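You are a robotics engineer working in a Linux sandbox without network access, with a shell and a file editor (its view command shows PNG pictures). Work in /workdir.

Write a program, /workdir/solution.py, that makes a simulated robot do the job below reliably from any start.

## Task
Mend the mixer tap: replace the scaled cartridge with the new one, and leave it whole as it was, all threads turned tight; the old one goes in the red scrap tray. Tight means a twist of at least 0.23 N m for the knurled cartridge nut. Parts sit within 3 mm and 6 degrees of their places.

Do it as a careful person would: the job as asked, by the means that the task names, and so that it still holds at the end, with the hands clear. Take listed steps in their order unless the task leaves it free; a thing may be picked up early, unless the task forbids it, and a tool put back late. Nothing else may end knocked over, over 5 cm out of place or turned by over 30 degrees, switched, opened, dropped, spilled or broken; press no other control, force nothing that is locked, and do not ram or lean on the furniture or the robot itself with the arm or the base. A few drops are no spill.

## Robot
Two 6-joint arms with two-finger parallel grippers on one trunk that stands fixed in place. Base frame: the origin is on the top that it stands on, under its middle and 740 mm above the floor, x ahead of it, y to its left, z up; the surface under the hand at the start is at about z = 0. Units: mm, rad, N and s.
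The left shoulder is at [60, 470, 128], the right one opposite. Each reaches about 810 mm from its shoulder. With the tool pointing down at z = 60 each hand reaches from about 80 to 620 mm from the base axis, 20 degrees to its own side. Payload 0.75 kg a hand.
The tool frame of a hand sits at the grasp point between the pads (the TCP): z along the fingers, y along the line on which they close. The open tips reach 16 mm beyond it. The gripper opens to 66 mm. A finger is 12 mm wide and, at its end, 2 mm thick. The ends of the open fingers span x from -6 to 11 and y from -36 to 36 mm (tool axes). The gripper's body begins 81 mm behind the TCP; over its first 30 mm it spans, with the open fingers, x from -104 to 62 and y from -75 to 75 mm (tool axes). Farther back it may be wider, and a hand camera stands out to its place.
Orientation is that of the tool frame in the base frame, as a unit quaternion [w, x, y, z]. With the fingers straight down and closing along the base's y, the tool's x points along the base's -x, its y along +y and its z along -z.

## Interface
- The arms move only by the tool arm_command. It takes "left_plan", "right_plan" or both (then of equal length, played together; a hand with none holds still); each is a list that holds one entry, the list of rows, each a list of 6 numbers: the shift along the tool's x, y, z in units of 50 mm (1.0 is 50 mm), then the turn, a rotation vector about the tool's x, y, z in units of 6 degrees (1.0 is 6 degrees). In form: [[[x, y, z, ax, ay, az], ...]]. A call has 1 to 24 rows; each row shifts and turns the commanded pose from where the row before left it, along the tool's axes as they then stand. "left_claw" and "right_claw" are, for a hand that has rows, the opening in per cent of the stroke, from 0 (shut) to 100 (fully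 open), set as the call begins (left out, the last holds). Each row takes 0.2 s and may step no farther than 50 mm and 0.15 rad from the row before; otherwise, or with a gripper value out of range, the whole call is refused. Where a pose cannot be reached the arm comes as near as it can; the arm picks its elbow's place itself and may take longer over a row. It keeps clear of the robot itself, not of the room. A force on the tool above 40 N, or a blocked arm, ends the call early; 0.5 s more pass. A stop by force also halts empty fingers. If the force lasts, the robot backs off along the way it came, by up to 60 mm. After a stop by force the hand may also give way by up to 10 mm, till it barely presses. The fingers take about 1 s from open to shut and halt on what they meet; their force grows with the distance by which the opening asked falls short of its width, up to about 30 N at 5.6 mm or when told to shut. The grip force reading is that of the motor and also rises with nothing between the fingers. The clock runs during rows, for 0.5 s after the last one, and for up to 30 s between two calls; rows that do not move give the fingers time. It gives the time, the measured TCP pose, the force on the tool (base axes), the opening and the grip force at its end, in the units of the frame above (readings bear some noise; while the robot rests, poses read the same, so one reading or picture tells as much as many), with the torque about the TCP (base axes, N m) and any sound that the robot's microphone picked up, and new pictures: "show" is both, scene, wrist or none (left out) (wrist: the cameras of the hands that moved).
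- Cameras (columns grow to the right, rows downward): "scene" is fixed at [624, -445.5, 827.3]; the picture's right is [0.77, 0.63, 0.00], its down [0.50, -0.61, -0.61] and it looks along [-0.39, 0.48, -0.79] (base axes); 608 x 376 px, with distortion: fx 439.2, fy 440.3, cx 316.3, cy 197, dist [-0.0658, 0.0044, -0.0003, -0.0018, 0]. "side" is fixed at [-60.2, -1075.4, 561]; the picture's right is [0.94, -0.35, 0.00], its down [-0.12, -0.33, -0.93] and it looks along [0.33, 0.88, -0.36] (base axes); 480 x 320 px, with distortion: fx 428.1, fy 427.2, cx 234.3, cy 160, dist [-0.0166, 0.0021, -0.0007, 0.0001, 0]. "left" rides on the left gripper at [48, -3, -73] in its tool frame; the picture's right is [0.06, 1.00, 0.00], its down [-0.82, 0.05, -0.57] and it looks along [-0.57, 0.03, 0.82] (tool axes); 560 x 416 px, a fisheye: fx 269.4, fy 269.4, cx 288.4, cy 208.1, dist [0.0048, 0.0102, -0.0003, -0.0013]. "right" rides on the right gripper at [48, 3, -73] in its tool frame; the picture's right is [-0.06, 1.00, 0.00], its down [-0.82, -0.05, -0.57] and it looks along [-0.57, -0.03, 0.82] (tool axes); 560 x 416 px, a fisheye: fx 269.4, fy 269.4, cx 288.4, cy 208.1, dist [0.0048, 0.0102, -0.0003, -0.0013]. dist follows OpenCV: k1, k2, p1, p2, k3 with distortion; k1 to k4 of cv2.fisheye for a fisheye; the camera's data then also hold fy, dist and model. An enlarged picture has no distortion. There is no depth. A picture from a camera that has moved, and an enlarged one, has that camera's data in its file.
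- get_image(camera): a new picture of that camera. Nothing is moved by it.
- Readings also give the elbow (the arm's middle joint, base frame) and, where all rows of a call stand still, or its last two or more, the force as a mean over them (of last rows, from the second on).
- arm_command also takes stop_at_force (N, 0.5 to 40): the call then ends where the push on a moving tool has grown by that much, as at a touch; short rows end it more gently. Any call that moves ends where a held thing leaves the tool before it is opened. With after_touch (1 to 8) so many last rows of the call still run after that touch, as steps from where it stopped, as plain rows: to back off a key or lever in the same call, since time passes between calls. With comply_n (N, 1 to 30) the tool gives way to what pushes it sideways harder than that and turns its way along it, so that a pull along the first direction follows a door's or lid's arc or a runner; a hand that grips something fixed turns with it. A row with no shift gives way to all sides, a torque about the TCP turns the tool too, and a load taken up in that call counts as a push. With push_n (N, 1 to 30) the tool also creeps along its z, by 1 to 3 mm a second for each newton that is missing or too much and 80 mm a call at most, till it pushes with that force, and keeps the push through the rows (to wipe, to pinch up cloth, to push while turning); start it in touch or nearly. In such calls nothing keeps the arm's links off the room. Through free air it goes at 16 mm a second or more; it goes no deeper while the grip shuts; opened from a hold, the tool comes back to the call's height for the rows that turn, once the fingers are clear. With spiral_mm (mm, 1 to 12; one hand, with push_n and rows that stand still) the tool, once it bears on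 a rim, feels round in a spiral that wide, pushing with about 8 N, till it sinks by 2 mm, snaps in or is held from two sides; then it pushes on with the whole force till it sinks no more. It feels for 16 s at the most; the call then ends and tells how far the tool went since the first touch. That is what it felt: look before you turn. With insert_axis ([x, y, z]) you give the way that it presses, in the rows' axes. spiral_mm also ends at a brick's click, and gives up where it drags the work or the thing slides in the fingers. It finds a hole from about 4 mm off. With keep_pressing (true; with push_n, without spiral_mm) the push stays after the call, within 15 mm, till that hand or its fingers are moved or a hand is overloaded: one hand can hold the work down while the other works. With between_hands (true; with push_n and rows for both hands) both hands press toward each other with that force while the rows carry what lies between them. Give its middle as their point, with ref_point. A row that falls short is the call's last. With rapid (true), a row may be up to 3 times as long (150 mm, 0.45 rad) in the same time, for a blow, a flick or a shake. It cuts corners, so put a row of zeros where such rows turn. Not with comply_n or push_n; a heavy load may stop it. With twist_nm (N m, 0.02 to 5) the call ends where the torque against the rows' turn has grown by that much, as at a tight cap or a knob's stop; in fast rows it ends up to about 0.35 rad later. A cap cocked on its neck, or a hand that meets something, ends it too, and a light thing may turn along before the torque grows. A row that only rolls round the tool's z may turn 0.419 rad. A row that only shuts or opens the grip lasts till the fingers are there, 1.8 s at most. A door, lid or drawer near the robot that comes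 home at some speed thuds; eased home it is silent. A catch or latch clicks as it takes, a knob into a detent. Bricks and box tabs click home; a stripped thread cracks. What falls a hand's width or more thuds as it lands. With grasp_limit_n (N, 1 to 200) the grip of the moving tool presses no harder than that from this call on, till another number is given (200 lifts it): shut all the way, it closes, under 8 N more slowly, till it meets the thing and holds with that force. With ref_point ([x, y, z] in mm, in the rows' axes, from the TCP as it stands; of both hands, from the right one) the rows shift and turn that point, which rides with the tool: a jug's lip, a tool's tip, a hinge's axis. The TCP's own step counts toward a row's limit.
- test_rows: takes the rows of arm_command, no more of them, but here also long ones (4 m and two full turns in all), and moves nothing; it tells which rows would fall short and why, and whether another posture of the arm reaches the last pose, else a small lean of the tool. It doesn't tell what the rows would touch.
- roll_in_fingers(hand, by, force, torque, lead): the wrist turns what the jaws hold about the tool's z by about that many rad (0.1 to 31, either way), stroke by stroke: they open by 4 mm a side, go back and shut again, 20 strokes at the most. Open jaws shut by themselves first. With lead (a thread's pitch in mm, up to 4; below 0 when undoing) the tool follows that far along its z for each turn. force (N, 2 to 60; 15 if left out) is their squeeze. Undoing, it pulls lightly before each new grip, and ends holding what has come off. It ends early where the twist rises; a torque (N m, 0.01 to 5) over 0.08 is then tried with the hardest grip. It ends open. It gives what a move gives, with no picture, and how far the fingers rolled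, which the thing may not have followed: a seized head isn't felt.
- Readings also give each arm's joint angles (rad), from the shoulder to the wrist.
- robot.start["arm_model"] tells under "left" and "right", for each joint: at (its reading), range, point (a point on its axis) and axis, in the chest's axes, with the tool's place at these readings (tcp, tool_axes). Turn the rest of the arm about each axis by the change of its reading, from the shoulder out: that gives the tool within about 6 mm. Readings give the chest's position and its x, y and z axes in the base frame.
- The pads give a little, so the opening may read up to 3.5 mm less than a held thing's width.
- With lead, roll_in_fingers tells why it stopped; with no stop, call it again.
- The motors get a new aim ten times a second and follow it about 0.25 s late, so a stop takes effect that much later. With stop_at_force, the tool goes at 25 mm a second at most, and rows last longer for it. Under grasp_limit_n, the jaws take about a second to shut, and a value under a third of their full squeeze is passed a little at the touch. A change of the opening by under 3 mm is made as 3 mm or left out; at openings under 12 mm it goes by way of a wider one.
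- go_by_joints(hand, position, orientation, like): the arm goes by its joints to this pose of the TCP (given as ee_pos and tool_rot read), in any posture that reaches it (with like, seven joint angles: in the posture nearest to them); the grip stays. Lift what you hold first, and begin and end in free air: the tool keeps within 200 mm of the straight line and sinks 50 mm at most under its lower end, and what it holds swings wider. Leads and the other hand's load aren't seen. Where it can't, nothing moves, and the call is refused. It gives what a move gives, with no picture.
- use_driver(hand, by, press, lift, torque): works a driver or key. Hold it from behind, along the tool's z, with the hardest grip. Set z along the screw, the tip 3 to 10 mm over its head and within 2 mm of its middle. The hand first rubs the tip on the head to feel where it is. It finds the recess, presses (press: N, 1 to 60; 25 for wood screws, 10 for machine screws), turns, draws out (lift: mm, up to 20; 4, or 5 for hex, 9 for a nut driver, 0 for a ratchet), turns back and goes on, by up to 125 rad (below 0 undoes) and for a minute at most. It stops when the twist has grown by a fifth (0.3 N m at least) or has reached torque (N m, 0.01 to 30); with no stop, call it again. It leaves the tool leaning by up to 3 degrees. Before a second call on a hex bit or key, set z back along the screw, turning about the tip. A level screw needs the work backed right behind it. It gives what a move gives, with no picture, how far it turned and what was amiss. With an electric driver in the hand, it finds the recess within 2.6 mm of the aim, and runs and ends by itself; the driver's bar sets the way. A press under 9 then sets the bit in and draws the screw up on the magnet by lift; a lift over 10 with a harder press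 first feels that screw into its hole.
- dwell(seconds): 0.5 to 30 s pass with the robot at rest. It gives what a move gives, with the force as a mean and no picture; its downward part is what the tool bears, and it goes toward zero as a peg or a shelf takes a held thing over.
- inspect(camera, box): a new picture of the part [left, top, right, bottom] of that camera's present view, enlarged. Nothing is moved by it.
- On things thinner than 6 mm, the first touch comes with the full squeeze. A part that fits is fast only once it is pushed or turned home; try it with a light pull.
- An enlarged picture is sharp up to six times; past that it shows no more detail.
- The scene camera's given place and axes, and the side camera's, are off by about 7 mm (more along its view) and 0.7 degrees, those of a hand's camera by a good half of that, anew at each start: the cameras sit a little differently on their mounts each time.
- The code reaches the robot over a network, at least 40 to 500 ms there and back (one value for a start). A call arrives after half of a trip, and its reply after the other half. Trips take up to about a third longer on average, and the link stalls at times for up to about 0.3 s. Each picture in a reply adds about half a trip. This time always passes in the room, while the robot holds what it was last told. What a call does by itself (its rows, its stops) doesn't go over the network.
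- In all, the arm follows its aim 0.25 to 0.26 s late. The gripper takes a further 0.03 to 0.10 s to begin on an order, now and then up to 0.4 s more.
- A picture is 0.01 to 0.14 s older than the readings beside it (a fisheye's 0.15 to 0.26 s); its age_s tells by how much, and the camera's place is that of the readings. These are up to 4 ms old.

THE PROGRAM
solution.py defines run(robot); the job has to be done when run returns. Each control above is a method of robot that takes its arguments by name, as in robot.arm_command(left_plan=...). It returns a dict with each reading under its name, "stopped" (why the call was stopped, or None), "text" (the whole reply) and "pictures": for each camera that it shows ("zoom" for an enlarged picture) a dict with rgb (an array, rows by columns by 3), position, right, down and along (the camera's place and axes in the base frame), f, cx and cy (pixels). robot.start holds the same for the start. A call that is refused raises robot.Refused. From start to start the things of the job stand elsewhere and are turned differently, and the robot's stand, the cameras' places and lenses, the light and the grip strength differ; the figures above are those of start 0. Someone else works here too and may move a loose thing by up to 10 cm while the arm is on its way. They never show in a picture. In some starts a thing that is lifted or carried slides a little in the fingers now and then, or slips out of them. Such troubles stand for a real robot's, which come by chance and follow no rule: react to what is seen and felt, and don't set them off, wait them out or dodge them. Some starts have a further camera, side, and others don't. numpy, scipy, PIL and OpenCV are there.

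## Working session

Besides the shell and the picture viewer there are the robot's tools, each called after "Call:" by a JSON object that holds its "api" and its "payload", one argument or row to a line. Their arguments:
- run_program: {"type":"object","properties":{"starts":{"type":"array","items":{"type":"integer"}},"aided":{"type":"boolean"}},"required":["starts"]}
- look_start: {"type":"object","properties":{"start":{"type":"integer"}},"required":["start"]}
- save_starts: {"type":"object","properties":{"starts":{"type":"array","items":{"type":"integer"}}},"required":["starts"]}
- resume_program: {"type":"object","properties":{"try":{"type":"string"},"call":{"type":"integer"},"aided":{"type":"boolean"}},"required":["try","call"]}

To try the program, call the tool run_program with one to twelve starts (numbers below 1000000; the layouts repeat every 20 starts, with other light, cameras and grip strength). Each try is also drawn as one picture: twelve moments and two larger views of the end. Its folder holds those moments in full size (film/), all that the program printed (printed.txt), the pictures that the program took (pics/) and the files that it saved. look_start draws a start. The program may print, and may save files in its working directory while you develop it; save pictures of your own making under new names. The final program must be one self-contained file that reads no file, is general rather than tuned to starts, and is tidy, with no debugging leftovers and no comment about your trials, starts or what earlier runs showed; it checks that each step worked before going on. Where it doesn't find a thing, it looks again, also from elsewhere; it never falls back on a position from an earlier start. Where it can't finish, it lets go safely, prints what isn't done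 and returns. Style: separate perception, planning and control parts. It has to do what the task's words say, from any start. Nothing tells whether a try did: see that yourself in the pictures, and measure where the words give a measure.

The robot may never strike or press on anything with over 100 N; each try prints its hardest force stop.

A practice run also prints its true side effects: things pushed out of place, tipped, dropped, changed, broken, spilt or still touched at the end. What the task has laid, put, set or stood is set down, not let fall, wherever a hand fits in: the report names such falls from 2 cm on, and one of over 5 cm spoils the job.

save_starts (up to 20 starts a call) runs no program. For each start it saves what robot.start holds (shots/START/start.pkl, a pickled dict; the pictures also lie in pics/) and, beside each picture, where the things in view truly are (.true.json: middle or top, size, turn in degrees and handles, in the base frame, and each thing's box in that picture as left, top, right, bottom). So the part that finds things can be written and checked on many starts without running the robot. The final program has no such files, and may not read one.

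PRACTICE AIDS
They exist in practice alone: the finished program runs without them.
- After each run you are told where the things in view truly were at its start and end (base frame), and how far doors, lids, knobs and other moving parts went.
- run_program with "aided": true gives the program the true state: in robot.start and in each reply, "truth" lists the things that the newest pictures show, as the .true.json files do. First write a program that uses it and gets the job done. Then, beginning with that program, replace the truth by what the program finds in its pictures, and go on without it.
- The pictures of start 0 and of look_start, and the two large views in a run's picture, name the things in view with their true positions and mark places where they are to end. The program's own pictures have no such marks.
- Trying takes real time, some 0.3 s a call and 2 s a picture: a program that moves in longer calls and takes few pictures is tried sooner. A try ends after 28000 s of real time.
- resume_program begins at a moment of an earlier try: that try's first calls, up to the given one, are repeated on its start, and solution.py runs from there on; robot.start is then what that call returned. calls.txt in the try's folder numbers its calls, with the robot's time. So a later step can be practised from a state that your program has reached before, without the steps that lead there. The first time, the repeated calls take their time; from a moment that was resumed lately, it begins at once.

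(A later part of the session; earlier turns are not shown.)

View /workdir/v/a.png

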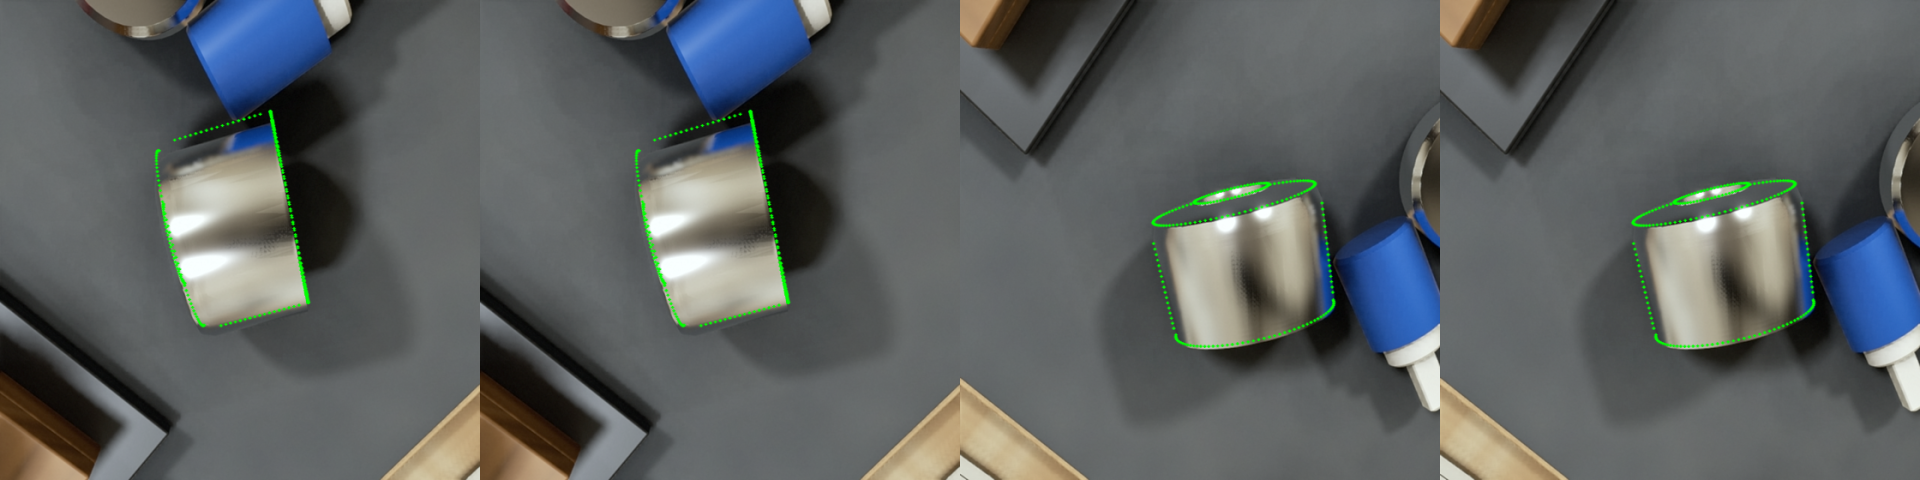

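```bash
cd /workdir/src; ls -la; wc -l a_geo.py b_see.py b_shapes.py b_scene.py c_chain.py d_arm.py e_job.py; cat mk.sh
```

```text
total 204
drwxr-xr-x  3 agent agent  4096 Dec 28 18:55 .
drwxr-xr-x 11 agent agent  4096 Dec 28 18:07 ..
-rw-r--r--  1 agent agent  3075 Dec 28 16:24 a_geo.py
-rw-r--r--  1 agent agent 10109 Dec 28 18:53 b_scene.py
-rw-r--r--  1 agent agent 14058 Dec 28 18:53 b_see.py
-rw-r--r--  1 agent agent  5180 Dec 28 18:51 b_shapes.py
-rw-r--r--  1 agent agent 10372 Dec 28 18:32 c_chain.py
-rw-r--r--  1 agent agent 10216 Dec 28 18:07 d_arm.py
-rw-r--r--  1 agent agent  4451 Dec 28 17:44 dbg.py
-rw-r--r--  1 agent agent 20972 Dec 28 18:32 e_job.py
-rw-r--r--  1 agent agent   116 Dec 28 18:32 ed.py
-rw-r--r--  1 agent agent   497 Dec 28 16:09 fo.py
-rw-r--r--  1 agent agent  1242 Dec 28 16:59 k1.py
-rw-r--r--  1 agent agent   177 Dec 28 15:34 mk.sh
drwxr-xr-x  2 agent agent  4096 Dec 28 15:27 old
-rw-r--r--  1 agent agent   919 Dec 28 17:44 rep.py
-rw-r--r--  1 agent agent   378 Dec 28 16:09 sh.py
-rw-r--r--  1 agent agent   606 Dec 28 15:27 t1.py
-rw-r--r--  1 agent agent   819 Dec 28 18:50 t10.py
-rw-r--r--  1 agent agent   690 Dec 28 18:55 t11.py
-rw-r--r--  1 agent agent  1182 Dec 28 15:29 t2.py
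-rw-r--r--  1 agent agent  1279 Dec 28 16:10 t3.py
-rw-r--r--  1 agent agent   918 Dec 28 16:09 t4.py
-rw-r--r--  1 agent agent   517 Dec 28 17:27 t5.py
-rw-r--r--  1 agent agent   630 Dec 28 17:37 t6.py
-rw-r--r--  1 agent agent  1071 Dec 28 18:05 t7.py
-rw-r--r--  1 agent agent   737 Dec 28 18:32 t8.py
-rw-r--r--  1 agent agent  2337 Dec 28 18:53 t9.py
-rw-r--r--  1 agent agent  2759 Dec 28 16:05 t_lib.py
-rw-r--r--  1 agent agent   348 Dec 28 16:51 tr.py
-rw-r--r--  1 agent agent  1909 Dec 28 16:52 x1.py
-rw-r--r--  1 agent agent  1749 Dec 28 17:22 x2.py
-rw-r--r--  1 agent agent  1670 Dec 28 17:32 x3.py
-rw-r--r--  1 agent agent   865 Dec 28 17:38 x4.py
-rw-r--r--  1 agent agent  2266 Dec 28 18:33 x5.py
  101 a_geo.py
  267 b_see.py
   81 b_shapes.py
  169 b_scene.py
  196 c_chain.py
  191 d_arm.py
  450 e_job.py
 1455 total
cd /workdir/src; cat a_geo.py b_see.py b_shapes.py b_scene.py c_chain.py d_arm.py e_job.py $@ > ../solution.py; python3 -c "import ast;ast.parse(open('../solution.py').read())"
```

```bash
cd /workdir/src; cat e_job.py
```

```text
# ----------------------------------------------------------------------------------------------------------------------
# Control: the job
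# ----------------------------------------------------------------------------------------------------------------------

STANDING = [3, 3, 0, 0, 0, 0.1]
MOUNTED = [1, 1, 2, 0.02, 0.02, 0.05]
THREADED = [0.3, 0.3, 1.5, 0, 0, 0]
HELD = [1.5, 0.5, 1.5, 0.01, 0.04, 0.02]
THREAD, STROKE, TIGHT = 19.0, 5.4, 0.40


class Job:
    """wound is the angle by which the nut is turned onto its thread, which is THREAD long."""

    def __init__(self, robot):
        self.robot, self.scene, self.hands = robot, Scene(), []
        self.wound, self.tugs = THREAD, 0

    # Looking

    def survey(self):
        """Finds the board, how the cameras sit on the hands, and where the hands truly are."""
        pictures, scene = self.robot.start["pictures"], self.scene
        boards = (find_board(View(pictures[name])) for name in ("scene", "side", "left", "right") if name in pictures)
        board = next((board for board in boards if board is not None), None)
        if board is None:
            raise Fatal("no camera shows the work board")
        self.hands = [Hand(self.robot, side, inverse(board)) for side in ("left", "right")]
        for hand in self.hands:
            hand.camera.pose = find_mount(hand.lens, hand.side, hand.opening)
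            scene.locate_anew(hand.camera, hand.view(pictures[hand.side]))
            hand.learn(True)

    def look(self, hand, focus=None, wide=True):
        """Takes pictures, an enlarged one if there is a thing to focus on, and corrects the hand's pose by them."""
        hand.settle()
        scene, views = self.scene, [hand.wide_view()] if wide else []
        if focus:
            views.append(hand.close_view(carry(focus.placed, 20 * UP), 100 if focus is scene.tray else 70))
        found = scene.locate(hand.camera, views, 3 if wide else 1.5)
        if wide and found[scene.board][0] < 0.6:
            found = scene.locate_anew(hand.camera, views[0])
        share, count = found[scene.tap]
        if wide and share < 0.6 and count > 100 * share and scene.follow_tap(hand.camera, views[0]):
            found = scene.locate(hand.camera, views)
        hand.learn(wide and found[scene.board][1] > 60)
        return views

    def sees(self, hand, thing, spread, wide=False):
        """Measures the thing anew; tells whether it is about where it was thought to be."""
        share = self.scene.measure(hand.camera, self.look(hand, thing, wide), thing, spread)
        hand.learn(False)
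        return share >= FOUND or not wide and self.sees(hand, thing, spread, True)

    def check_load(self, hand, wide=False):
        """Measures how the load sits in the fingers, also if it has slid or swung in them."""
        part = hand.load
        if not self.sees(hand, part, HELD if part.sides != 4 else HELD[:5] + [0], wide):
            swings = [frame(turn([0, angle, 0]), PADS) @ frame(position=-PADS) @ part.pose for angle in steps(0.5, 0.125)]
            if not self.scene.best_of(hand.camera, self.look(hand, part), part, swings, [4, 0.5, 4, 0.01, 0.06, 0]):
                raise Trouble(f"the {part.name} has shifted in the fingers")
            hand.learn(False)

    def seek(self, hand, thing):
        view = self.look(hand)[0]
        return any(self.scene.recognise(hand.camera, hand.close_view(place, 75 if thing.sides > 2 else 120), thing, place)
                   for place in self.scene.likely_places(hand.camera, view, thing))

    def seek_on_tap(self, hand, part):
        """Tells whether the part lies on the tap, straight or askew."""
        scene, before = self.scene, part.pose
        self.travel(hand, pointing_down(carry(scene.tap.pose, 215 * UP), hand.bearing(scene.tap), 0.35))
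        part.attach(scene.tap)
        part.pose = upright((part.seat + part.entry) / 2 * UP, yaw_of(part.pose))
        scene.things.append(part)
        poses = [nudged(part.pose, tilt) for tilt in grid(about_x=steps(0.2, 0.2), about_y=steps(0.2, 0.2))]
        if scene.best_of(hand.camera, self.look(hand, part), part, poses, [2, 2, 6, 0.08, 0.08, 0.2]):
            return True
        scene.forget(part)
        part.pose = before
        return False

    def find(self, thing):
        """Searches for a thing whose place is not known, first from where the hands are and then from elsewhere."""
        scene = self.scene
        if thing in scene.things:
            return
        hands = sorted(self.hands, key=lambda hand: hand.parked)
        near_tap = thing.pose[2, 3] > 60 and np.hypot(*gap(thing.pose, scene.tap.pose)[:2]) < 30
        if near_tap and self.seek_on_tap(hands[0], thing):
            return
        if any(self.seek(hand, thing) for hand in hands if not hand.parked and hand.pose[2, 3] > 170):
            return
        last = thing.pose[:3, 3]
        for point in [last] + sorted(grid([-190, -60, 70], [-250, -100, 100, 250])[:, :3], key=lambda p: np.linalg.norm(p - last)):
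            hand = self.hand_near(point)
            self.travel(hand, plan_view(hand, point), 66 if hand.load is None else None)
            if self.seek(hand, thing):
                return
        raise Fatal(f"the {thing.name} is nowhere to be seen")

    # Moving

    def hand_near(self, point):
        return min(self.hands, key=lambda hand: np.linalg.norm((hand.chain.points[0] - point)[:2]))

    def park(self, hand):
        if not hand.parked:
            shoulder = hand.chain.points[0]
            goal = pointing_down([shoulder[0] + 330, shoulder[1] - 40 * np.sign(shoulder[1]), 240])
            hand.follow(plan_path(self.scene, hand, goal))
            hand.parked = True

    def travel(self, hand, goal, opening=None):
        for other in self.hands:
            if other is not hand:
                self.park(other)
        hand.parked = False
        stopped = hand.follow(plan_path(self.scene, hand, goal), opening)
        if stopped:
            raise Trouble(f"the {hand.name} was stopped on its way: {stopped}")

    def back_off(self, hand):
        """Raises the hand till its fingers, and what they hold, are clear of what stands around."""
        others, rise = [thing for thing in self.scene.things if thing is not hand.load], max(0, 80 - hand.pose[2, 3])
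        while rise < 120 and clearance(carry(raised(hand.pose, rise), hand.outline()), others) < 20:
            rise += 5
        if rise:
            hand.creep(raised((hand.load or hand).placed, rise), 12)

    # Handling parts

    def approach(self, hand, part, grip):
        """Brings the open fingers round the part."""
        planned, spread = resting(part) @ grip, MOUNTED if part.parent is self.scene.tap else STANDING
        self.travel(hand, raised(planned, lift_from(part, part.parent, self.scene)), opening_for(part))
        for wide, height, pace, tolerance in ((True, 18, 20, 3), (False, 0, 6, 1.0)):
            if not self.sees(hand, part, spread, wide):
                self.scene.forget(part)
                raise Trouble(f"the {part.name} is not where it was")
            goal = resting(part) @ grip
            if np.abs(gap(goal, planned) / np.repeat([12, 0.4], 3)).max() > 1:
                raise Trouble(f"the {part.name} has moved")
            if not hand.creep(raised(goal, height), pace, tolerance):
                raise Trouble(f"the fingers were held up on their way round the {part.name}")

    def pick(self, part, places):
        """Takes the part with a grip that suits one of the places, and lifts it clear; gives the hand."""
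        scene, plan = self.scene, plan_grip(self.scene, self.hands, part, places)
        if plan is None:
            scene.forget(part)
            raise Trouble(f"no hand can take the {part.name} from where it is")
        hand, grip = plan
        self.approach(hand, part, grip)
        hand.set_fingers(0)
        if abs(hand.opening - part.width) > 2:
            raise Trouble(f"the fingers did not close squarely on the {part.name}")
        holder, start = part.parent, part.placed
        part.attach(hand)
        hand.load = part
        for each in self.hands:
            each.heard = ""
        if part.sides == 4:  # the pads turn a square stem square to themselves
            part.pose = frame(grip[:3, :3].T, carry(part.pose, part.hold * UP) * [1, 0, 1] - part.hold * grip[2, :3])
        if holder is scene.tap and not self.loosen(hand, start):
            hand.creep(start, 6)
            self.let_go(hand, holder)
            raise Trouble(f"the {part.name} does not come free")
        if not hand.creep(raised(start, lift_from(part, holder, scene)), 10 if holder is scene.tap else 30):
            raise Trouble(f"the {part.name} was held up as it was lifted")
        return hand

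    def loosen(self, hand, start):
        """Starts the load off the tap; tells whether it comes. A lever that is snapped on needs a tug."""
        if hand.load is not self.scene.lever:
            return hand.creep(raised(start, 6), 4)
        hand.bear(6)
        if hand.load.placed[2, 3] > start[2, 3] + 4:
            return True
        self.tugs += 1
        hand.tug(min(25 + 25 * self.tugs, 120))
        return "pop" in hand.heard or hand.push > -16

    def let_go(self, hand, holder):
        part, hand.load = hand.load, None
        part.attach(holder if holder is self.scene.tap else None)
        hand.set_fingers(opening_for(part))

    def bring_over(self, hand, places):
        """Carries the load to above the best of the places; gives that place."""
        scene, part = self.scene, hand.load
        holder, pose = plan_place(scene, hand, part, inverse(part.pose), places)[1]
        self.travel(hand, raised(holder.placed @ pose, lift_from(part, holder, scene)) @ inverse(part.pose))
        return holder, pose

    def set_down(self, hand, holder, pose):
        """Lowers the load to its place, lets it go and takes the hand away."""
        lift = lift_from(hand.load, holder, self.scene)
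        if holder is self.scene.tap:
            self.insert(hand, pose)
        else:
            hand.creep(raised(holder.placed @ pose, 14), 25)
            hand.creep(raised(holder.placed @ pose, -0.5), 6)
        self.let_go(hand, holder)
        hand.creep(raised(hand.pose, 18), 9)
        hand.creep(raised(hand.pose, lift - 18), 40)

    def insert(self, hand, pose):
        """Lowers the held part onto the tap, feeling for the way in if it meets a rim."""
        part, tap = hand.load, self.scene.tap

        def goal(height):
            return tap.placed @ raised(pose, height - part.seat)

        for again in (False, True):
            hand.creep(goal(part.entry + 10), 8)
            self.check_load(hand, again)
            hand.creep(goal(part.entry + 3), 3, 0.6)
            if not hand.creep(goal(part.rest + 0.5), 3) and part.placed[2, 3] > part.rest + 2.5:
                hand.press(6, spiral_mm=3)
            if part.placed[2, 3] < part.rest + 3.5:
                return
        raise Trouble(f"the {part.name} does not go into its place")

    def move(self, part, places):
        """Takes the part to the best of the places, each a holder and a pose in its frame, and sees that it is there."""
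        scene, hand = self.scene, self.pick(part, places)
        holder, pose = self.bring_over(hand, places)
        if holder is scene.tray and not self.sees(hand, holder, STANDING, wide=True):
            scene.forget(holder)
            self.find(holder)
            holder, pose = self.bring_over(hand, places)
            self.sees(hand, holder, STANDING, wide=True)
        self.check_load(hand, wide=holder is not scene.tray)
        self.set_down(hand, holder, pose)
        if not self.sees(hand, part, MOUNTED if holder is scene.tap else STANDING):
            scene.forget(part)
            raise Trouble(f"the {part.name} is not where it was put")

    def stand_up(self, part):
        """Sets a part that has fallen over upright again, by way of its side if that cannot be done in one go."""
        self.find(part)
        for _ in range(3):
            if part.stands:
                return
            upright_spots, lying_spots = (plan_spots(self.scene, self.hands, part, turned(stances), 110)
                                          for stances in ([np.eye(4)], part.lying))
            self.move(part, upright_spots if plan_grip(self.scene, self.hands, part, upright_spots) else lying_spots)
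        if not part.stands:
            raise Trouble(f"the {part.name} still lies on its side")

    # Turning the nut

    def over_nut(self):
        """Brings the nearer hand over the nut, with its fingers straight down."""
        scene, hand = self.scene, self.hand_near(self.scene.tap.pose[:3, 3])
        self.travel(hand, pointing_down(carry(scene.tap.pose, 200 * UP), hand.bearing(scene.tap), 0.2), 66)
        self.sees(hand, scene.nut, THREADED, wide=True)
        self.travel(hand, pointing_down(carry(scene.tap.pose, 160 * UP), hand.bearing(scene.tap)))
        return hand

    def grip_nut(self, hand, wrist, offset):
        """Grips the nut anew with the last joint at this angle, the nut's axis offset mm from that of the joint."""
        nut = self.scene.nut
        if hand.opening < 50:
            hand.set_fingers(54)
        hand.roll(wrist - hand.wrist, 0.4)
        nut.pose = upright(np.interp(self.wound, [0, THREAD], [nut.rest, nut.seat]) * UP)
        if not self.sees(hand, nut, THREADED, wide=True):
            raise Trouble("the nut is not to be seen on the tap")
        heading = yaw_of(hand.pose @ inverse(pointing_down((0, 0, 0))))
        hand.creep(upright(nut.placed[:3, 3]) @ grip_on(nut, heading, 0, np.array([offset, 0, PADS[2]])), 6, 0.6)
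        hand.set_fingers(0)
        if abs(hand.opening - nut.width) > 2:
            raise Trouble("the fingers did not close on the nut")

    def turn_nut(self, hand, angle, pace, **options):
        before = hand.wrist
        stopped = hand.roll(angle, pace, **options)
        self.wound -= hand.wrist - before
        return stopped

    def leave_nut(self, hand):
        hand.set_fingers(66)
        hand.roll(-hand.wrist, 0.4)
        hand.creep(raised(hand.pose, 25), 15)

    def unscrew(self):
        hand = self.over_nut()
        if self.wound > THREAD - 0.3:
            self.grip_nut(hand, -0.2, PADS[0])
            self.turn_nut(hand, 0.4, 0.05)
        for _ in range(max(1, int(np.ceil((self.wound + 2) / STROKE)))):
            self.grip_nut(hand, -STROKE / 2, 0.5)
            self.turn_nut(hand, STROKE, 0.25)
        self.leave_nut(hand)
        self.scene.nut.pose = upright(self.scene.nut.rest * UP)

    def run_down(self, hand):
        """Turns the nut on till it meets resistance, slowly near the end of its thread."""
        for _ in range(6):
            self.grip_nut(hand, STROKE / 2, 0.5)
            brisk = np.clip(THREAD - 1.3 - self.wound, 0, STROKE)
            if self.turn_nut(hand, -brisk, 0.12, twist_nm=0.15) or self.turn_nut(hand, brisk - STROKE, 0.03, twist_nm=0.12):
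                return
        raise Trouble("the nut does not take on its thread")

    # The steps

    def take_off(self, part):
        scene = self.scene
        self.find(part)
        if part.parent is scene.tap:
            if part is scene.nut:
                self.unscrew()
            self.move(part, plan_spots(scene, self.hands, part, turned([np.eye(4)], part.turns)))

    def scrap(self):
        scene = self.scene
        self.find(scene.tray)
        self.find(scene.old)
        if not scene.in_tray(carry(scene.old.placed, 20 * UP)):
            stances = turned([np.eye(4)] if scene.old.stands else scene.old.lying)
            self.move(scene.old, [(scene.tray, raised(stance, TRAY_FLOOR)) for stance in stances])

    def put_on(self, part):
        self.stand_up(part)
        self.move(part, [(self.scene.tap, upright(part.seat * UP, yaw)) for yaw in part.turns])
        if not part.sits():
            raise Trouble(f"the {part.name} does not sit in its place")
        part.pose = upright(part.rest * UP, yaw_of(part.pose))
        if part is self.scene.nut:
            self.wound = 0.0

    def tighten(self):
        """Tightens the nut till the wrist reads TIGHT, which leaves room for the friction in that reading."""
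        nut, twists = self.scene.nut, [0.0]
        if nut.parent is not self.scene.tap:
            self.put_on(nut)
        hand = self.over_nut()
        self.run_down(hand)
        self.grip_nut(hand, 0.3, PADS[0])
        while len(twists) < 24 and np.mean(twists[-2:]) < TIGHT - 0.02 * sum(twist > 0.3 for twist in twists):
            self.turn_nut(hand, -0.025, 0.025)
            twists.append(hand.twist)
        self.leave_nut(hand)
        if max(twists) < 0.3:
            raise Trouble("the nut is not tight yet")
        if not self.sees(hand, nut, THREADED) or nut.pose[2, 3] > nut.seat + 2:
            self.take_off(nut)
            raise Trouble("the nut had jammed above its seat")
        nut.pose = upright(nut.seat * UP)

    def press_home(self):
        """Presses on the lever's hub with the fingertips till it snaps onto the stem."""
        scene, lever, hand = self.scene, self.scene.lever, self.hand_near(self.scene.tap.pose[:3, 3])

        def over_hub(height, lean):
            hub, tips = carry(scene.tap.pose, (lever.seat + lever.height + height) * UP), [9 if lean else 4, 0, 16.5]
            return pointing_down(hub, hand.bearing(scene.tap), lean) @ frame(position=np.negative(tips))

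        def snapped():
            return any("snap" in each.heard for each in self.hands)

        if lever.parent is not scene.tap or not lever.sits():
            self.put_on(lever)
        if snapped():
            return
        lean = min(np.radians([0, 4, 8]), key=lambda lean: hand.chain.strain([over_hub(8, lean)]) + 60 * lean)
        self.travel(hand, over_hub(25, 2 * lean), 66)
        self.sees(hand, lever, MOUNTED, wide=True)
        hand.set_fingers(14)
        hand.creep(over_hub(3, lean), 8, 1.0)
        for force in range(6, 30, 2):
            if hand.bear(-force) or snapped():
                break
        hand.bear(0)
        hand.creep(over_hub(25, 2 * lean), 15)
        hand.set_fingers(66)
        if not self.sees(hand, lever, MOUNTED):
            scene.forget(lever)
        if not snapped():
            raise Trouble("the lever has not snapped home")

    # The course of the job

    def recover(self):
        """Brings the hands into free air, and sets down on the board what they still hold."""
        for hand in self.hands:
            if hand.load and hand.opening < hand.load.width - 4:
                self.scene.forget(hand.load)
                hand.load = None
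            if not hand.parked:
                if not hand.load:
                    hand.set_fingers(min(66, hand.opening + 25))
                self.back_off(hand)
        for hand in self.hands:
            if hand.load:
                part = hand.load
                stances = turned([np.eye(4)] + part.lying * (not part.stands))
                self.set_down(hand, *self.bring_over(hand, plan_spots(self.scene, [hand], part, stances)))
                self.scene.forget(part)

    def attempt(self, step, *arguments):
        for again in range(6):
            try:
                if again:
                    self.recover()
                return step(*arguments)
            except Trouble as trouble:
                print("Trouble:", trouble)
        raise Fatal("too many tries")

    def withdraw(self):
        self.recover()
        for hand in self.hands:
            self.park(hand)

    def run(self):
        scene = self.scene
        plan = [("finding the tap", self.survey),
                ("finding the scrap tray", self.find, scene.tray),
                ("finding the new cartridge", self.find, scene.new),
                ("taking the lever off", self.take_off, scene.lever),
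                ("taking the cover off", self.take_off, scene.cover),
                ("taking the nut off", self.take_off, scene.nut),
                ("scrapping the old cartridge", self.scrap),
                ("fitting the new cartridge", self.put_on, scene.new),
                ("putting the nut on", self.put_on, scene.nut),
                ("tightening the nut", self.tighten),
                ("putting the cover on", self.put_on, scene.cover),
                ("putting the lever on", self.put_on, scene.lever),
                ("pressing the lever home", self.press_home)]
        try:
            while plan:
                self.attempt(*plan[0][1:])
                plan.pop(0)
            print("The tap is mended.")
        except Fatal as reason:
            print(f"Giving up: {reason}. Not done:", ", ".join(step[0] for step in plan))
        try:
            self.attempt(self.withdraw)
        except Fatal:
            print("The hands could not be withdrawn.")


def run(robot):
    Job(robot).run()
```

```bash
cd /workdir/src; cat a_geo.py b_see.py
```

```text
"""Replaces the cartridge of a mixer tap.

The program has four parts: geometry, perception (edge models fitted to the pictures), planning (grips, places
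and paths) and control (the arms and the steps of the job). Lengths are in mm and angles in rad. Poses are 4 x 4
matrices in the frame of the work board: its origin is on the table under the tap, x points to the back, z up.
"""

import itertools

import cv2
import numpy as np
from scipy.spatial.transform import Rotation


class Trouble(Exception):
    """A step did not work, but may be tried again."""


class Fatal(Exception):
    """The job cannot be finished."""


# ----------------------------------------------------------------------------------------------------------------------
# Geometry
# ----------------------------------------------------------------------------------------------------------------------

UP = np.array([0.0, 0.0, 1.0])


def turn(vector):
    vector = np.asarray(vector, float)
    return cv2.Rodrigues(vector)[0] if vector.ndim == 1 else Rotation.from_rotvec(vector).as_matrix()


def turn_of(matrix):
    return Rotation.from_matrix(matrix).as_rotvec()


def frame(rotation=np.eye(3), position=(0, 0, 0)):
    result = np.zeros(np.shape(position)[:-1] + (4, 4))
    result[..., :3, :3], result[..., :3, 3], result[..., 3, 3] = rotation, position, 1
    return result


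def inverse(pose):
    return np.linalg.inv(pose)


def carry(pose, points):
    return np.asarray(points, float) @ pose[:3, :3].T + pose[:3, 3]


def nudged(pose, change):
    """The pose shifted by change[:3] and turned about its own origin by change[3:]; also for many changes at once."""
    return frame(turn(change[..., 3:]) @ pose[:3, :3], pose[:3, 3] + change[..., :3])


def gap(goal, pose):
    """The change that takes a pose to the goal."""
    return np.concatenate([goal[:3, 3] - pose[:3, 3], turn_of(goal[:3, :3] @ pose[:3, :3].T)])


def raised(pose, by):
    return frame(pose[:3, :3], pose[:3, 3] + by * UP)


def upright(position, yaw=0.0):
    return frame(turn(yaw * UP), position)


def yaw_of(pose):
    return np.arctan2(pose[1, 0] - pose[0, 1], pose[0, 0] + pose[1, 1])


def tilt_of(pose):
    return np.arccos(np.clip(pose[2, 2], -1, 1))


def pointing_down(position, heading=0.0, lean=0.0):
    """A tool pose with the fingers down, leaning toward the heading, which is also the way its camera looks."""
    return frame(turn(heading * UP) @ np.diag([-1.0, 1.0, -1.0]) @ turn([0, -lean, 0]), position)


def unit(vectors):
    vectors = np.asarray(vectors, float)
    return vectors / (np.linalg.norm(vectors, axis=-1, keepdims=True) + 1e-12)


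def wrapped(angle, period=2 * np.pi):
    return (angle + period / 2) % period - period / 2


def steps(half_width, pitch):
    return np.arange(-round(half_width / pitch), round(half_width / pitch) + 1) * pitch


def grid(x=0, y=0, z=0, about_x=0, about_y=0, about_z=0):
    """All changes that combine these values."""
    return np.stack(np.meshgrid(x, y, z, about_x, about_y, about_z, indexing="ij"), -1).reshape(-1, 6).astype(float)



# ----------------------------------------------------------------------------------------------------------------------
# Perception: pictures, shapes, and fitting the shapes' edges to the pictures
# ----------------------------------------------------------------------------------------------------------------------

class View:
    """One picture with its lens. Points are given in the camera's frame."""

    def __init__(self, picture):
        self.rgb = cv2.GaussianBlur(np.asarray(picture["rgb"], np.float32), (0, 0), 0.8)
        axes = np.array([picture["right"], picture["down"], picture["along"]]).T
        self.pose = frame(Rotation.from_matrix(axes).as_matrix(), picture["position"])
        self.focal = np.array([picture["f"], picture.get("fy", picture["f"])])
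        self.centre = np.array([picture["cx"], picture["cy"]])
        self.fisheye = picture.get("model") == "fisheye"
        self.dist = np.asarray(picture.get("dist", np.zeros(5)), float)
        self.size = np.array(self.rgb.shape[1::-1])
        self.usable = np.zeros(self.rgb.shape[:2], np.float32)
        self.usable[3:-3, 3:-3] = 1
        if self.fisheye:
            rows, columns = np.indices(self.usable.shape)
            self.usable[np.hypot(columns - self.centre[0], rows - self.centre[1]) > 1.07 * self.focal[0]] = 0

    def project(self, points):
        radius = np.hypot(points[..., 0], points[..., 1]) + 1e-9
        angle = np.arctan2(radius, points[..., 2])
        spread = np.minimum(angle, 1.8) if self.fisheye else np.tan(np.minimum(angle, 1.2))
        k, square = self.dist, spread ** 2
        higher = square ** 3 * (k[2] + k[3] * square) if self.fisheye else 0
        scale = spread * (1 + square * (k[0] + k[1] * square) + higher) / radius
        return points[..., :2] * scale[..., None] * self.focal + self.centre

    def sample(self, pixels, image=None):
        image = self.rgb if image is None else image
        flat = pixels.reshape(-1, 2).astype(np.float32)
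        flat = np.pad(flat, ((0, 1024 - len(flat) % 1024), (0, 0))).reshape(-1, 1024, 2)
        values = cv2.remap(image, flat, None, cv2.INTER_LINEAR).reshape(-1, *image.shape[2:])
        return values[:pixels.size // 2].reshape(*pixels.shape[:-1], *image.shape[2:])

    def shows(self, pixels):
        return self.sample(pixels, self.usable) > 0.99

    def cover(self, outline, margin):
        """Leaves what lies within the outline out of all measurements."""
        corners = [np.round(self.project(outline)).astype(np.int32)]
        cv2.fillPoly(self.usable, corners, 0)
        cv2.polylines(self.usable, corners, True, 0, int(2 * margin * self.focal[0]) + 1)


# How strongly the colours on an edge's inner and outer side speak for it.

def any_step(inner, outer):
    return np.linalg.norm(outer - inner, axis=-1) / 1.7


def dark_inside(inner, outer):
    return (outer - inner).mean(-1)


def more_of(tint):
    return lambda inner, outer: (inner - outer) @ np.float32(tint)


warm_inside, blue_inside = more_of([1, 0, -1]), more_of([-1, 0, 1])
red_inside, gold_inside = more_of([1, -1.5, 0.5]), more_of([0.3, 0.8, -1.2])


def wood_outside(inner, outer):
    return np.minimum((outer - inner)[..., 1], 3 * warm_inside(outer, inner) + 10)


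# An edge is an array of points, each paired with one a little farther on. It runs clockwise round its inner side.

def line(start, end, pitch=1.5):
    start, end = np.asarray(start, float), np.asarray(end, float)
    count = max(2, round(np.linalg.norm(end - start) / pitch))
    points = start + (np.arange(count)[:, None] + 0.5) / count * (end - start)
    return np.stack([points, points + 0.05 * unit(end - start)], 1)


def loop(corners, pitch=1.5):
    return np.concatenate([line(a, b, pitch) for a, b in zip(corners, np.roll(corners, -1, 0))])


def rectangle(x0, x1, y0, y1, z, pitch=1.5):
    return loop([(x0, y0, z), (x0, y1, z), (x1, y1, z), (x1, y0, z)], pitch)


def ring(radius, z, pitch=1.5, x=0.0, y=0.0):
    angles = np.linspace(0, 2 * np.pi, round(2 * np.pi * radius / pitch), endpoint=False)[:, None] - [0, 0.002]
    return np.stack([x + radius * np.cos(angles), y + radius * np.sin(angles), np.full_like(angles, z)], -1)


def flanks(radius, z0, z1, eye):
    """The two lines along which a cylinder's wall turns away from the eye."""
    bearing, spread = np.arctan2(eye[1], eye[0]), np.arccos(min(1, radius / np.hypot(eye[0], eye[1])))
    right, left = ([radius * np.cos(a), radius * np.sin(a)] for a in (bearing + spread, bearing - spread))
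    return np.concatenate([line(right + [z1], right + [z0]), line(left + [z0], left + [z1])])


class Shape:
    """A solid of upright cylinders (radius, z0, z1) and boxes (x0, x1, y0, y1, z0, z1), with the edges to look for.

    The edges of the underside count only in a view from the side or from below. The tint tells the solid from the board.
    """

    def __init__(self, cylinders=(), boxes=(), edges=(), underside=(), walls=(), tint=any_step):
        self.cylinders, self.boxes, self.walls, self.tint = cylinders, boxes, walls, tint
        self.edges, self.underside = list(edges), [(edge, any_step) for edge in underside]
        solids = np.reshape([*boxes, *((-r, r, -r, r, z0, z1) for r, z0, z1 in cylinders)] or np.zeros(6), (-1, 3, 2))
        self.middle = (solids.min((0, 2)) + solids.max((0, 2))) / 2

    def edges_from(self, eye):
        edges = self.edges + self.underside * bool(eye[2] - 20 < 0.4 * np.hypot(eye[0], eye[1]))
        edges = [(edge if eye[2] > edge[0, 0, 2] else edge[:, ::-1], test) for edge, test in edges]
        return edges + [(flanks(radius, z0, z1, eye), test) for radius, z0, z1, test in self.walls]

    def hides(self, points, eye, margin):
        """Which points lie behind the solid, grown by the margin, as seen from the eye."""
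        way = eye - points
        way[np.abs(way) < 1e-6] = 1e-6
        hidden = np.zeros(len(points), bool)
        for box in self.boxes:
            ends = (np.reshape(box, (3, 2)) + [-margin, margin] - points[..., None]) / way[..., None]
            hidden |= np.maximum(ends.min(2).max(1), 0) < np.minimum(ends.max(2).min(1), 1)
        square = (way[:, :2] ** 2).sum(1)
        nearest = -(way * points)[:, :2].sum(1) / square
        for radius, z0, z1 in self.cylinders:
            half = np.sqrt(np.maximum(nearest ** 2 + ((radius + margin) ** 2 - (points[:, :2] ** 2).sum(1)) / square, 0))
            ends = np.sort((np.array([z0 - margin, z1 + margin]) - points[:, 2:]) / way[:, 2:])
            hidden |= np.maximum(nearest - half, ends[:, 0]).clip(0) < np.minimum(nearest + half, ends[:, 1]).clip(None, 1)
        return hidden

    def distance(self, points):
        """How far each point is from the solid."""
        flat = np.c_[np.hypot(points[:, 0], points[:, 1]), points[:, 2]]
        outside = [flat - flat.clip([0, z0], [radius, z1]) for radius, z0, z1 in self.cylinders]
        outside += [points - points.clip(box[::2], box[1::2]) for box in self.boxes]
        return np.sqrt(np.min([(way ** 2).sum(1) for way in outside], 0))


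class Thing:
    """A shape at a pose in its parent's frame, or in the board's. It looks the same in sides positions about its axis."""

    def __init__(self, name, shape, pose=np.eye(4), parent=None, sides=1):
        self.name, self.shape, self.pose, self.parent, self.sides = name, shape, pose, parent, sides

    @property
    def placed(self):
        return self.pose if self.parent is None else self.parent.placed @ self.pose

    def attach(self, parent):
        """Hands the thing over to another parent, where it now is."""
        self.pose, self.parent = self.placed if parent is None else inverse(parent.placed) @ self.placed, parent


def visible_edges(thing, camera, things):
    """The thing's edges, in its own frame, without the stretches that are hidden from the camera."""
    eye, placed = camera.placed[:3, 3], thing.placed
    edges = thing.shape.edges_from(carry(inverse(placed), eye))
    points = carry(placed, np.concatenate([edge[:, 0] for edge, _ in edges]))
    seen = np.ones(len(points), bool)
    for other in things:
        inward = inverse(other.placed)
        margin = -0.25 if other is thing or other is thing.parent else 0.0 if other.parent is thing else 1.0
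        seen &= ~other.shape.hides(carry(inward, points), carry(inward, eye), margin)
    parts = np.split(seen, np.cumsum([len(edge) for edge, _ in edges])[:-1])
    return [(edge[part], test) for (edge, test), part in zip(edges, parts) if part.any()]


def across_and_along(pixels):
    along = unit(pixels[..., 1, :] - pixels[..., 0, :])
    return along[..., ::-1] * [1, -1], along


def search(camera, view, target, things, mover, changes, reach, most=70):
    """Makes that one of the changes to the mover's pose with which the target's edges stand out most; gives its score.

    The reach is the angle from an edge at which the colours on its two sides are compared.
    """
    start, edges, width = mover.pose, visible_edges(target, camera, things), max(1.5, reach * view.focal[0])
    relative = inverse(camera.placed) @ target.placed
    mover.pose = nudged(start, changes)
    relatives = (inverse(camera.placed) @ target.placed).astype(np.float32)
    stride, scores = 1 + sum(len(edge) for edge, _ in edges) // most, np.zeros(len(changes))
    for edge, test in edges:
        across = width * across_and_along(view.project(carry(relative, edge[::stride])))[0]
        pixels = view.project(np.float32(edge[::stride, 0]) @ relatives[:, :3, :3].swapaxes(1, 2) + relatives[:, None, :3, 3])
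        strength = test(view.sample(pixels - across), view.sample(pixels + across))
        scores += stride * (strength / (np.abs(strength) + 25) * view.shows(pixels)).sum(1)
    mover.pose = mover.pose[scores.argmax()]
    return scores.max()


def find_steps(view, pixels, reach, test):
    """The three clearest steps across each point of a projected edge: where they lie, and how far to trust them."""
    across, along = across_and_along(pixels)
    offsets = np.arange(-reach - 2, reach + 2.01, 0.5)
    track = pixels[:, :1] + offsets[:, None] * across[:, None]
    colours = sum(view.sample(track + side * along[:, None]) for side in (-1.5, 0, 1.5)) / 3
    strength = np.where(view.shows(track[:, 2:-2]), test(colours[:, :-4], colours[:, 4:]), np.inf)
    low, middle, high = (part.clip(None, 1e4) for part in (strength[:, :-2], strength[:, 1:-1], strength[:, 2:]))
    peaks = np.where((middle > low) & (middle >= high) & (middle > 4) & (middle < 1e4), middle, 0)
    exact = offsets[3:-3] + 0.25 * (high - low) / np.maximum(2 * middle - low - high, 1e-6)
    best = np.argsort(-peaks, 1)[:, :3]
    peaks = np.take_along_axis(peaks, best, 1)
    places = (pixels[:, 0] * across).sum(1)[:, None] + np.take_along_axis(exact, best, 1)
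    return across, places, peaks / (peaks + 12) * np.sqrt(peaks / (peaks[:, :1] + 1e-6))


def fit(camera, views, targets, things, spreads, reaches):
    """Adjusts the poses of the things in spreads, within about these spreads, till the targets' edges meet the pictures.

    The reaches are the angles over which steps are sought, round by round. Gives for each target the share
    of its visible edges that was found and the number of points in that share.
    """
    movers, first = list(spreads), [thing.pose for thing in spreads]
    spread = np.concatenate([spreads[thing] for thing in movers])
    basis = np.diag(spread)[spread > 0]
    state, found = np.zeros(len(basis)), {target: (0.0, 0) for target in targets}

    def apply(values):
        for thing, pose, change in zip(movers, first, (values @ basis).reshape(-1, 6)):
            thing.pose = nudged(pose, change)

    for reach in reaches:
        groups = []
        for target in targets:
            edges, relative = visible_edges(target, camera, things), inverse(camera.placed) @ target.placed
            for view in views:
                marks = []
                for edge, test in edges:
                    pixels = view.project(carry(relative, edge))
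                    shown = view.shows(pixels[:, 0])
                    if shown.any():
                        steps = find_steps(view, pixels[shown], max(2.5, reach * view.focal[0]), test)
                        marks.append((edge[shown, 0], *steps))
                if marks:
                    groups.append((target, view, *map(np.concatenate, zip(*marks))))
        if not groups:
            break

        def predicted(values):
            apply(values)
            inward = inverse(camera.placed)
            return np.concatenate([(view.project(carry(inward @ target.placed, points)) * across).sum(1)
                                   for target, view, points, across, _, _ in groups])

        places, trust = (np.concatenate([group[i] for group in groups]) for i in (4, 5))
        focal = np.concatenate([np.full(len(group[2]), group[1].focal[0]) for group in groups])
        finest = np.maximum(0.5, 0.0012 * focal)
        base, origin, rows = predicted(state), state, np.arange(len(places))
        slope = np.stack([(predicted(state + 1e-3 * step) - base) * 1e3 for step in np.eye(len(state))], 1)
        for share in np.geomspace(1 / 2, 1 / 6, 6):
            width = np.maximum(share * reach * focal, finest)
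            misses = (places - (base + slope @ (state - origin))[:, None]) / width[:, None]
            weights = trust / (1 + misses ** 2) ** 2
            choice, scaled = weights.argmax(1), slope / width[:, None]
            miss, weight = misses[rows, choice], 0.3 * weights[rows, choice]
            stiffness = scaled.T @ (scaled * weight[:, None]) + np.eye(len(state))
            state = state + np.linalg.solve(stiffness, scaled.T @ (weight * miss) - state)
        apply(state)
        met = (np.abs(miss * width) < 2 * finest) & (weight > 0)
        owner = np.concatenate([np.full(len(group[2]), targets.index(group[0])) for group in groups])
        found.update({targets[i]: (met[owner == i].mean(), met[owner == i].sum()) for i in set(owner)})
    return found
```

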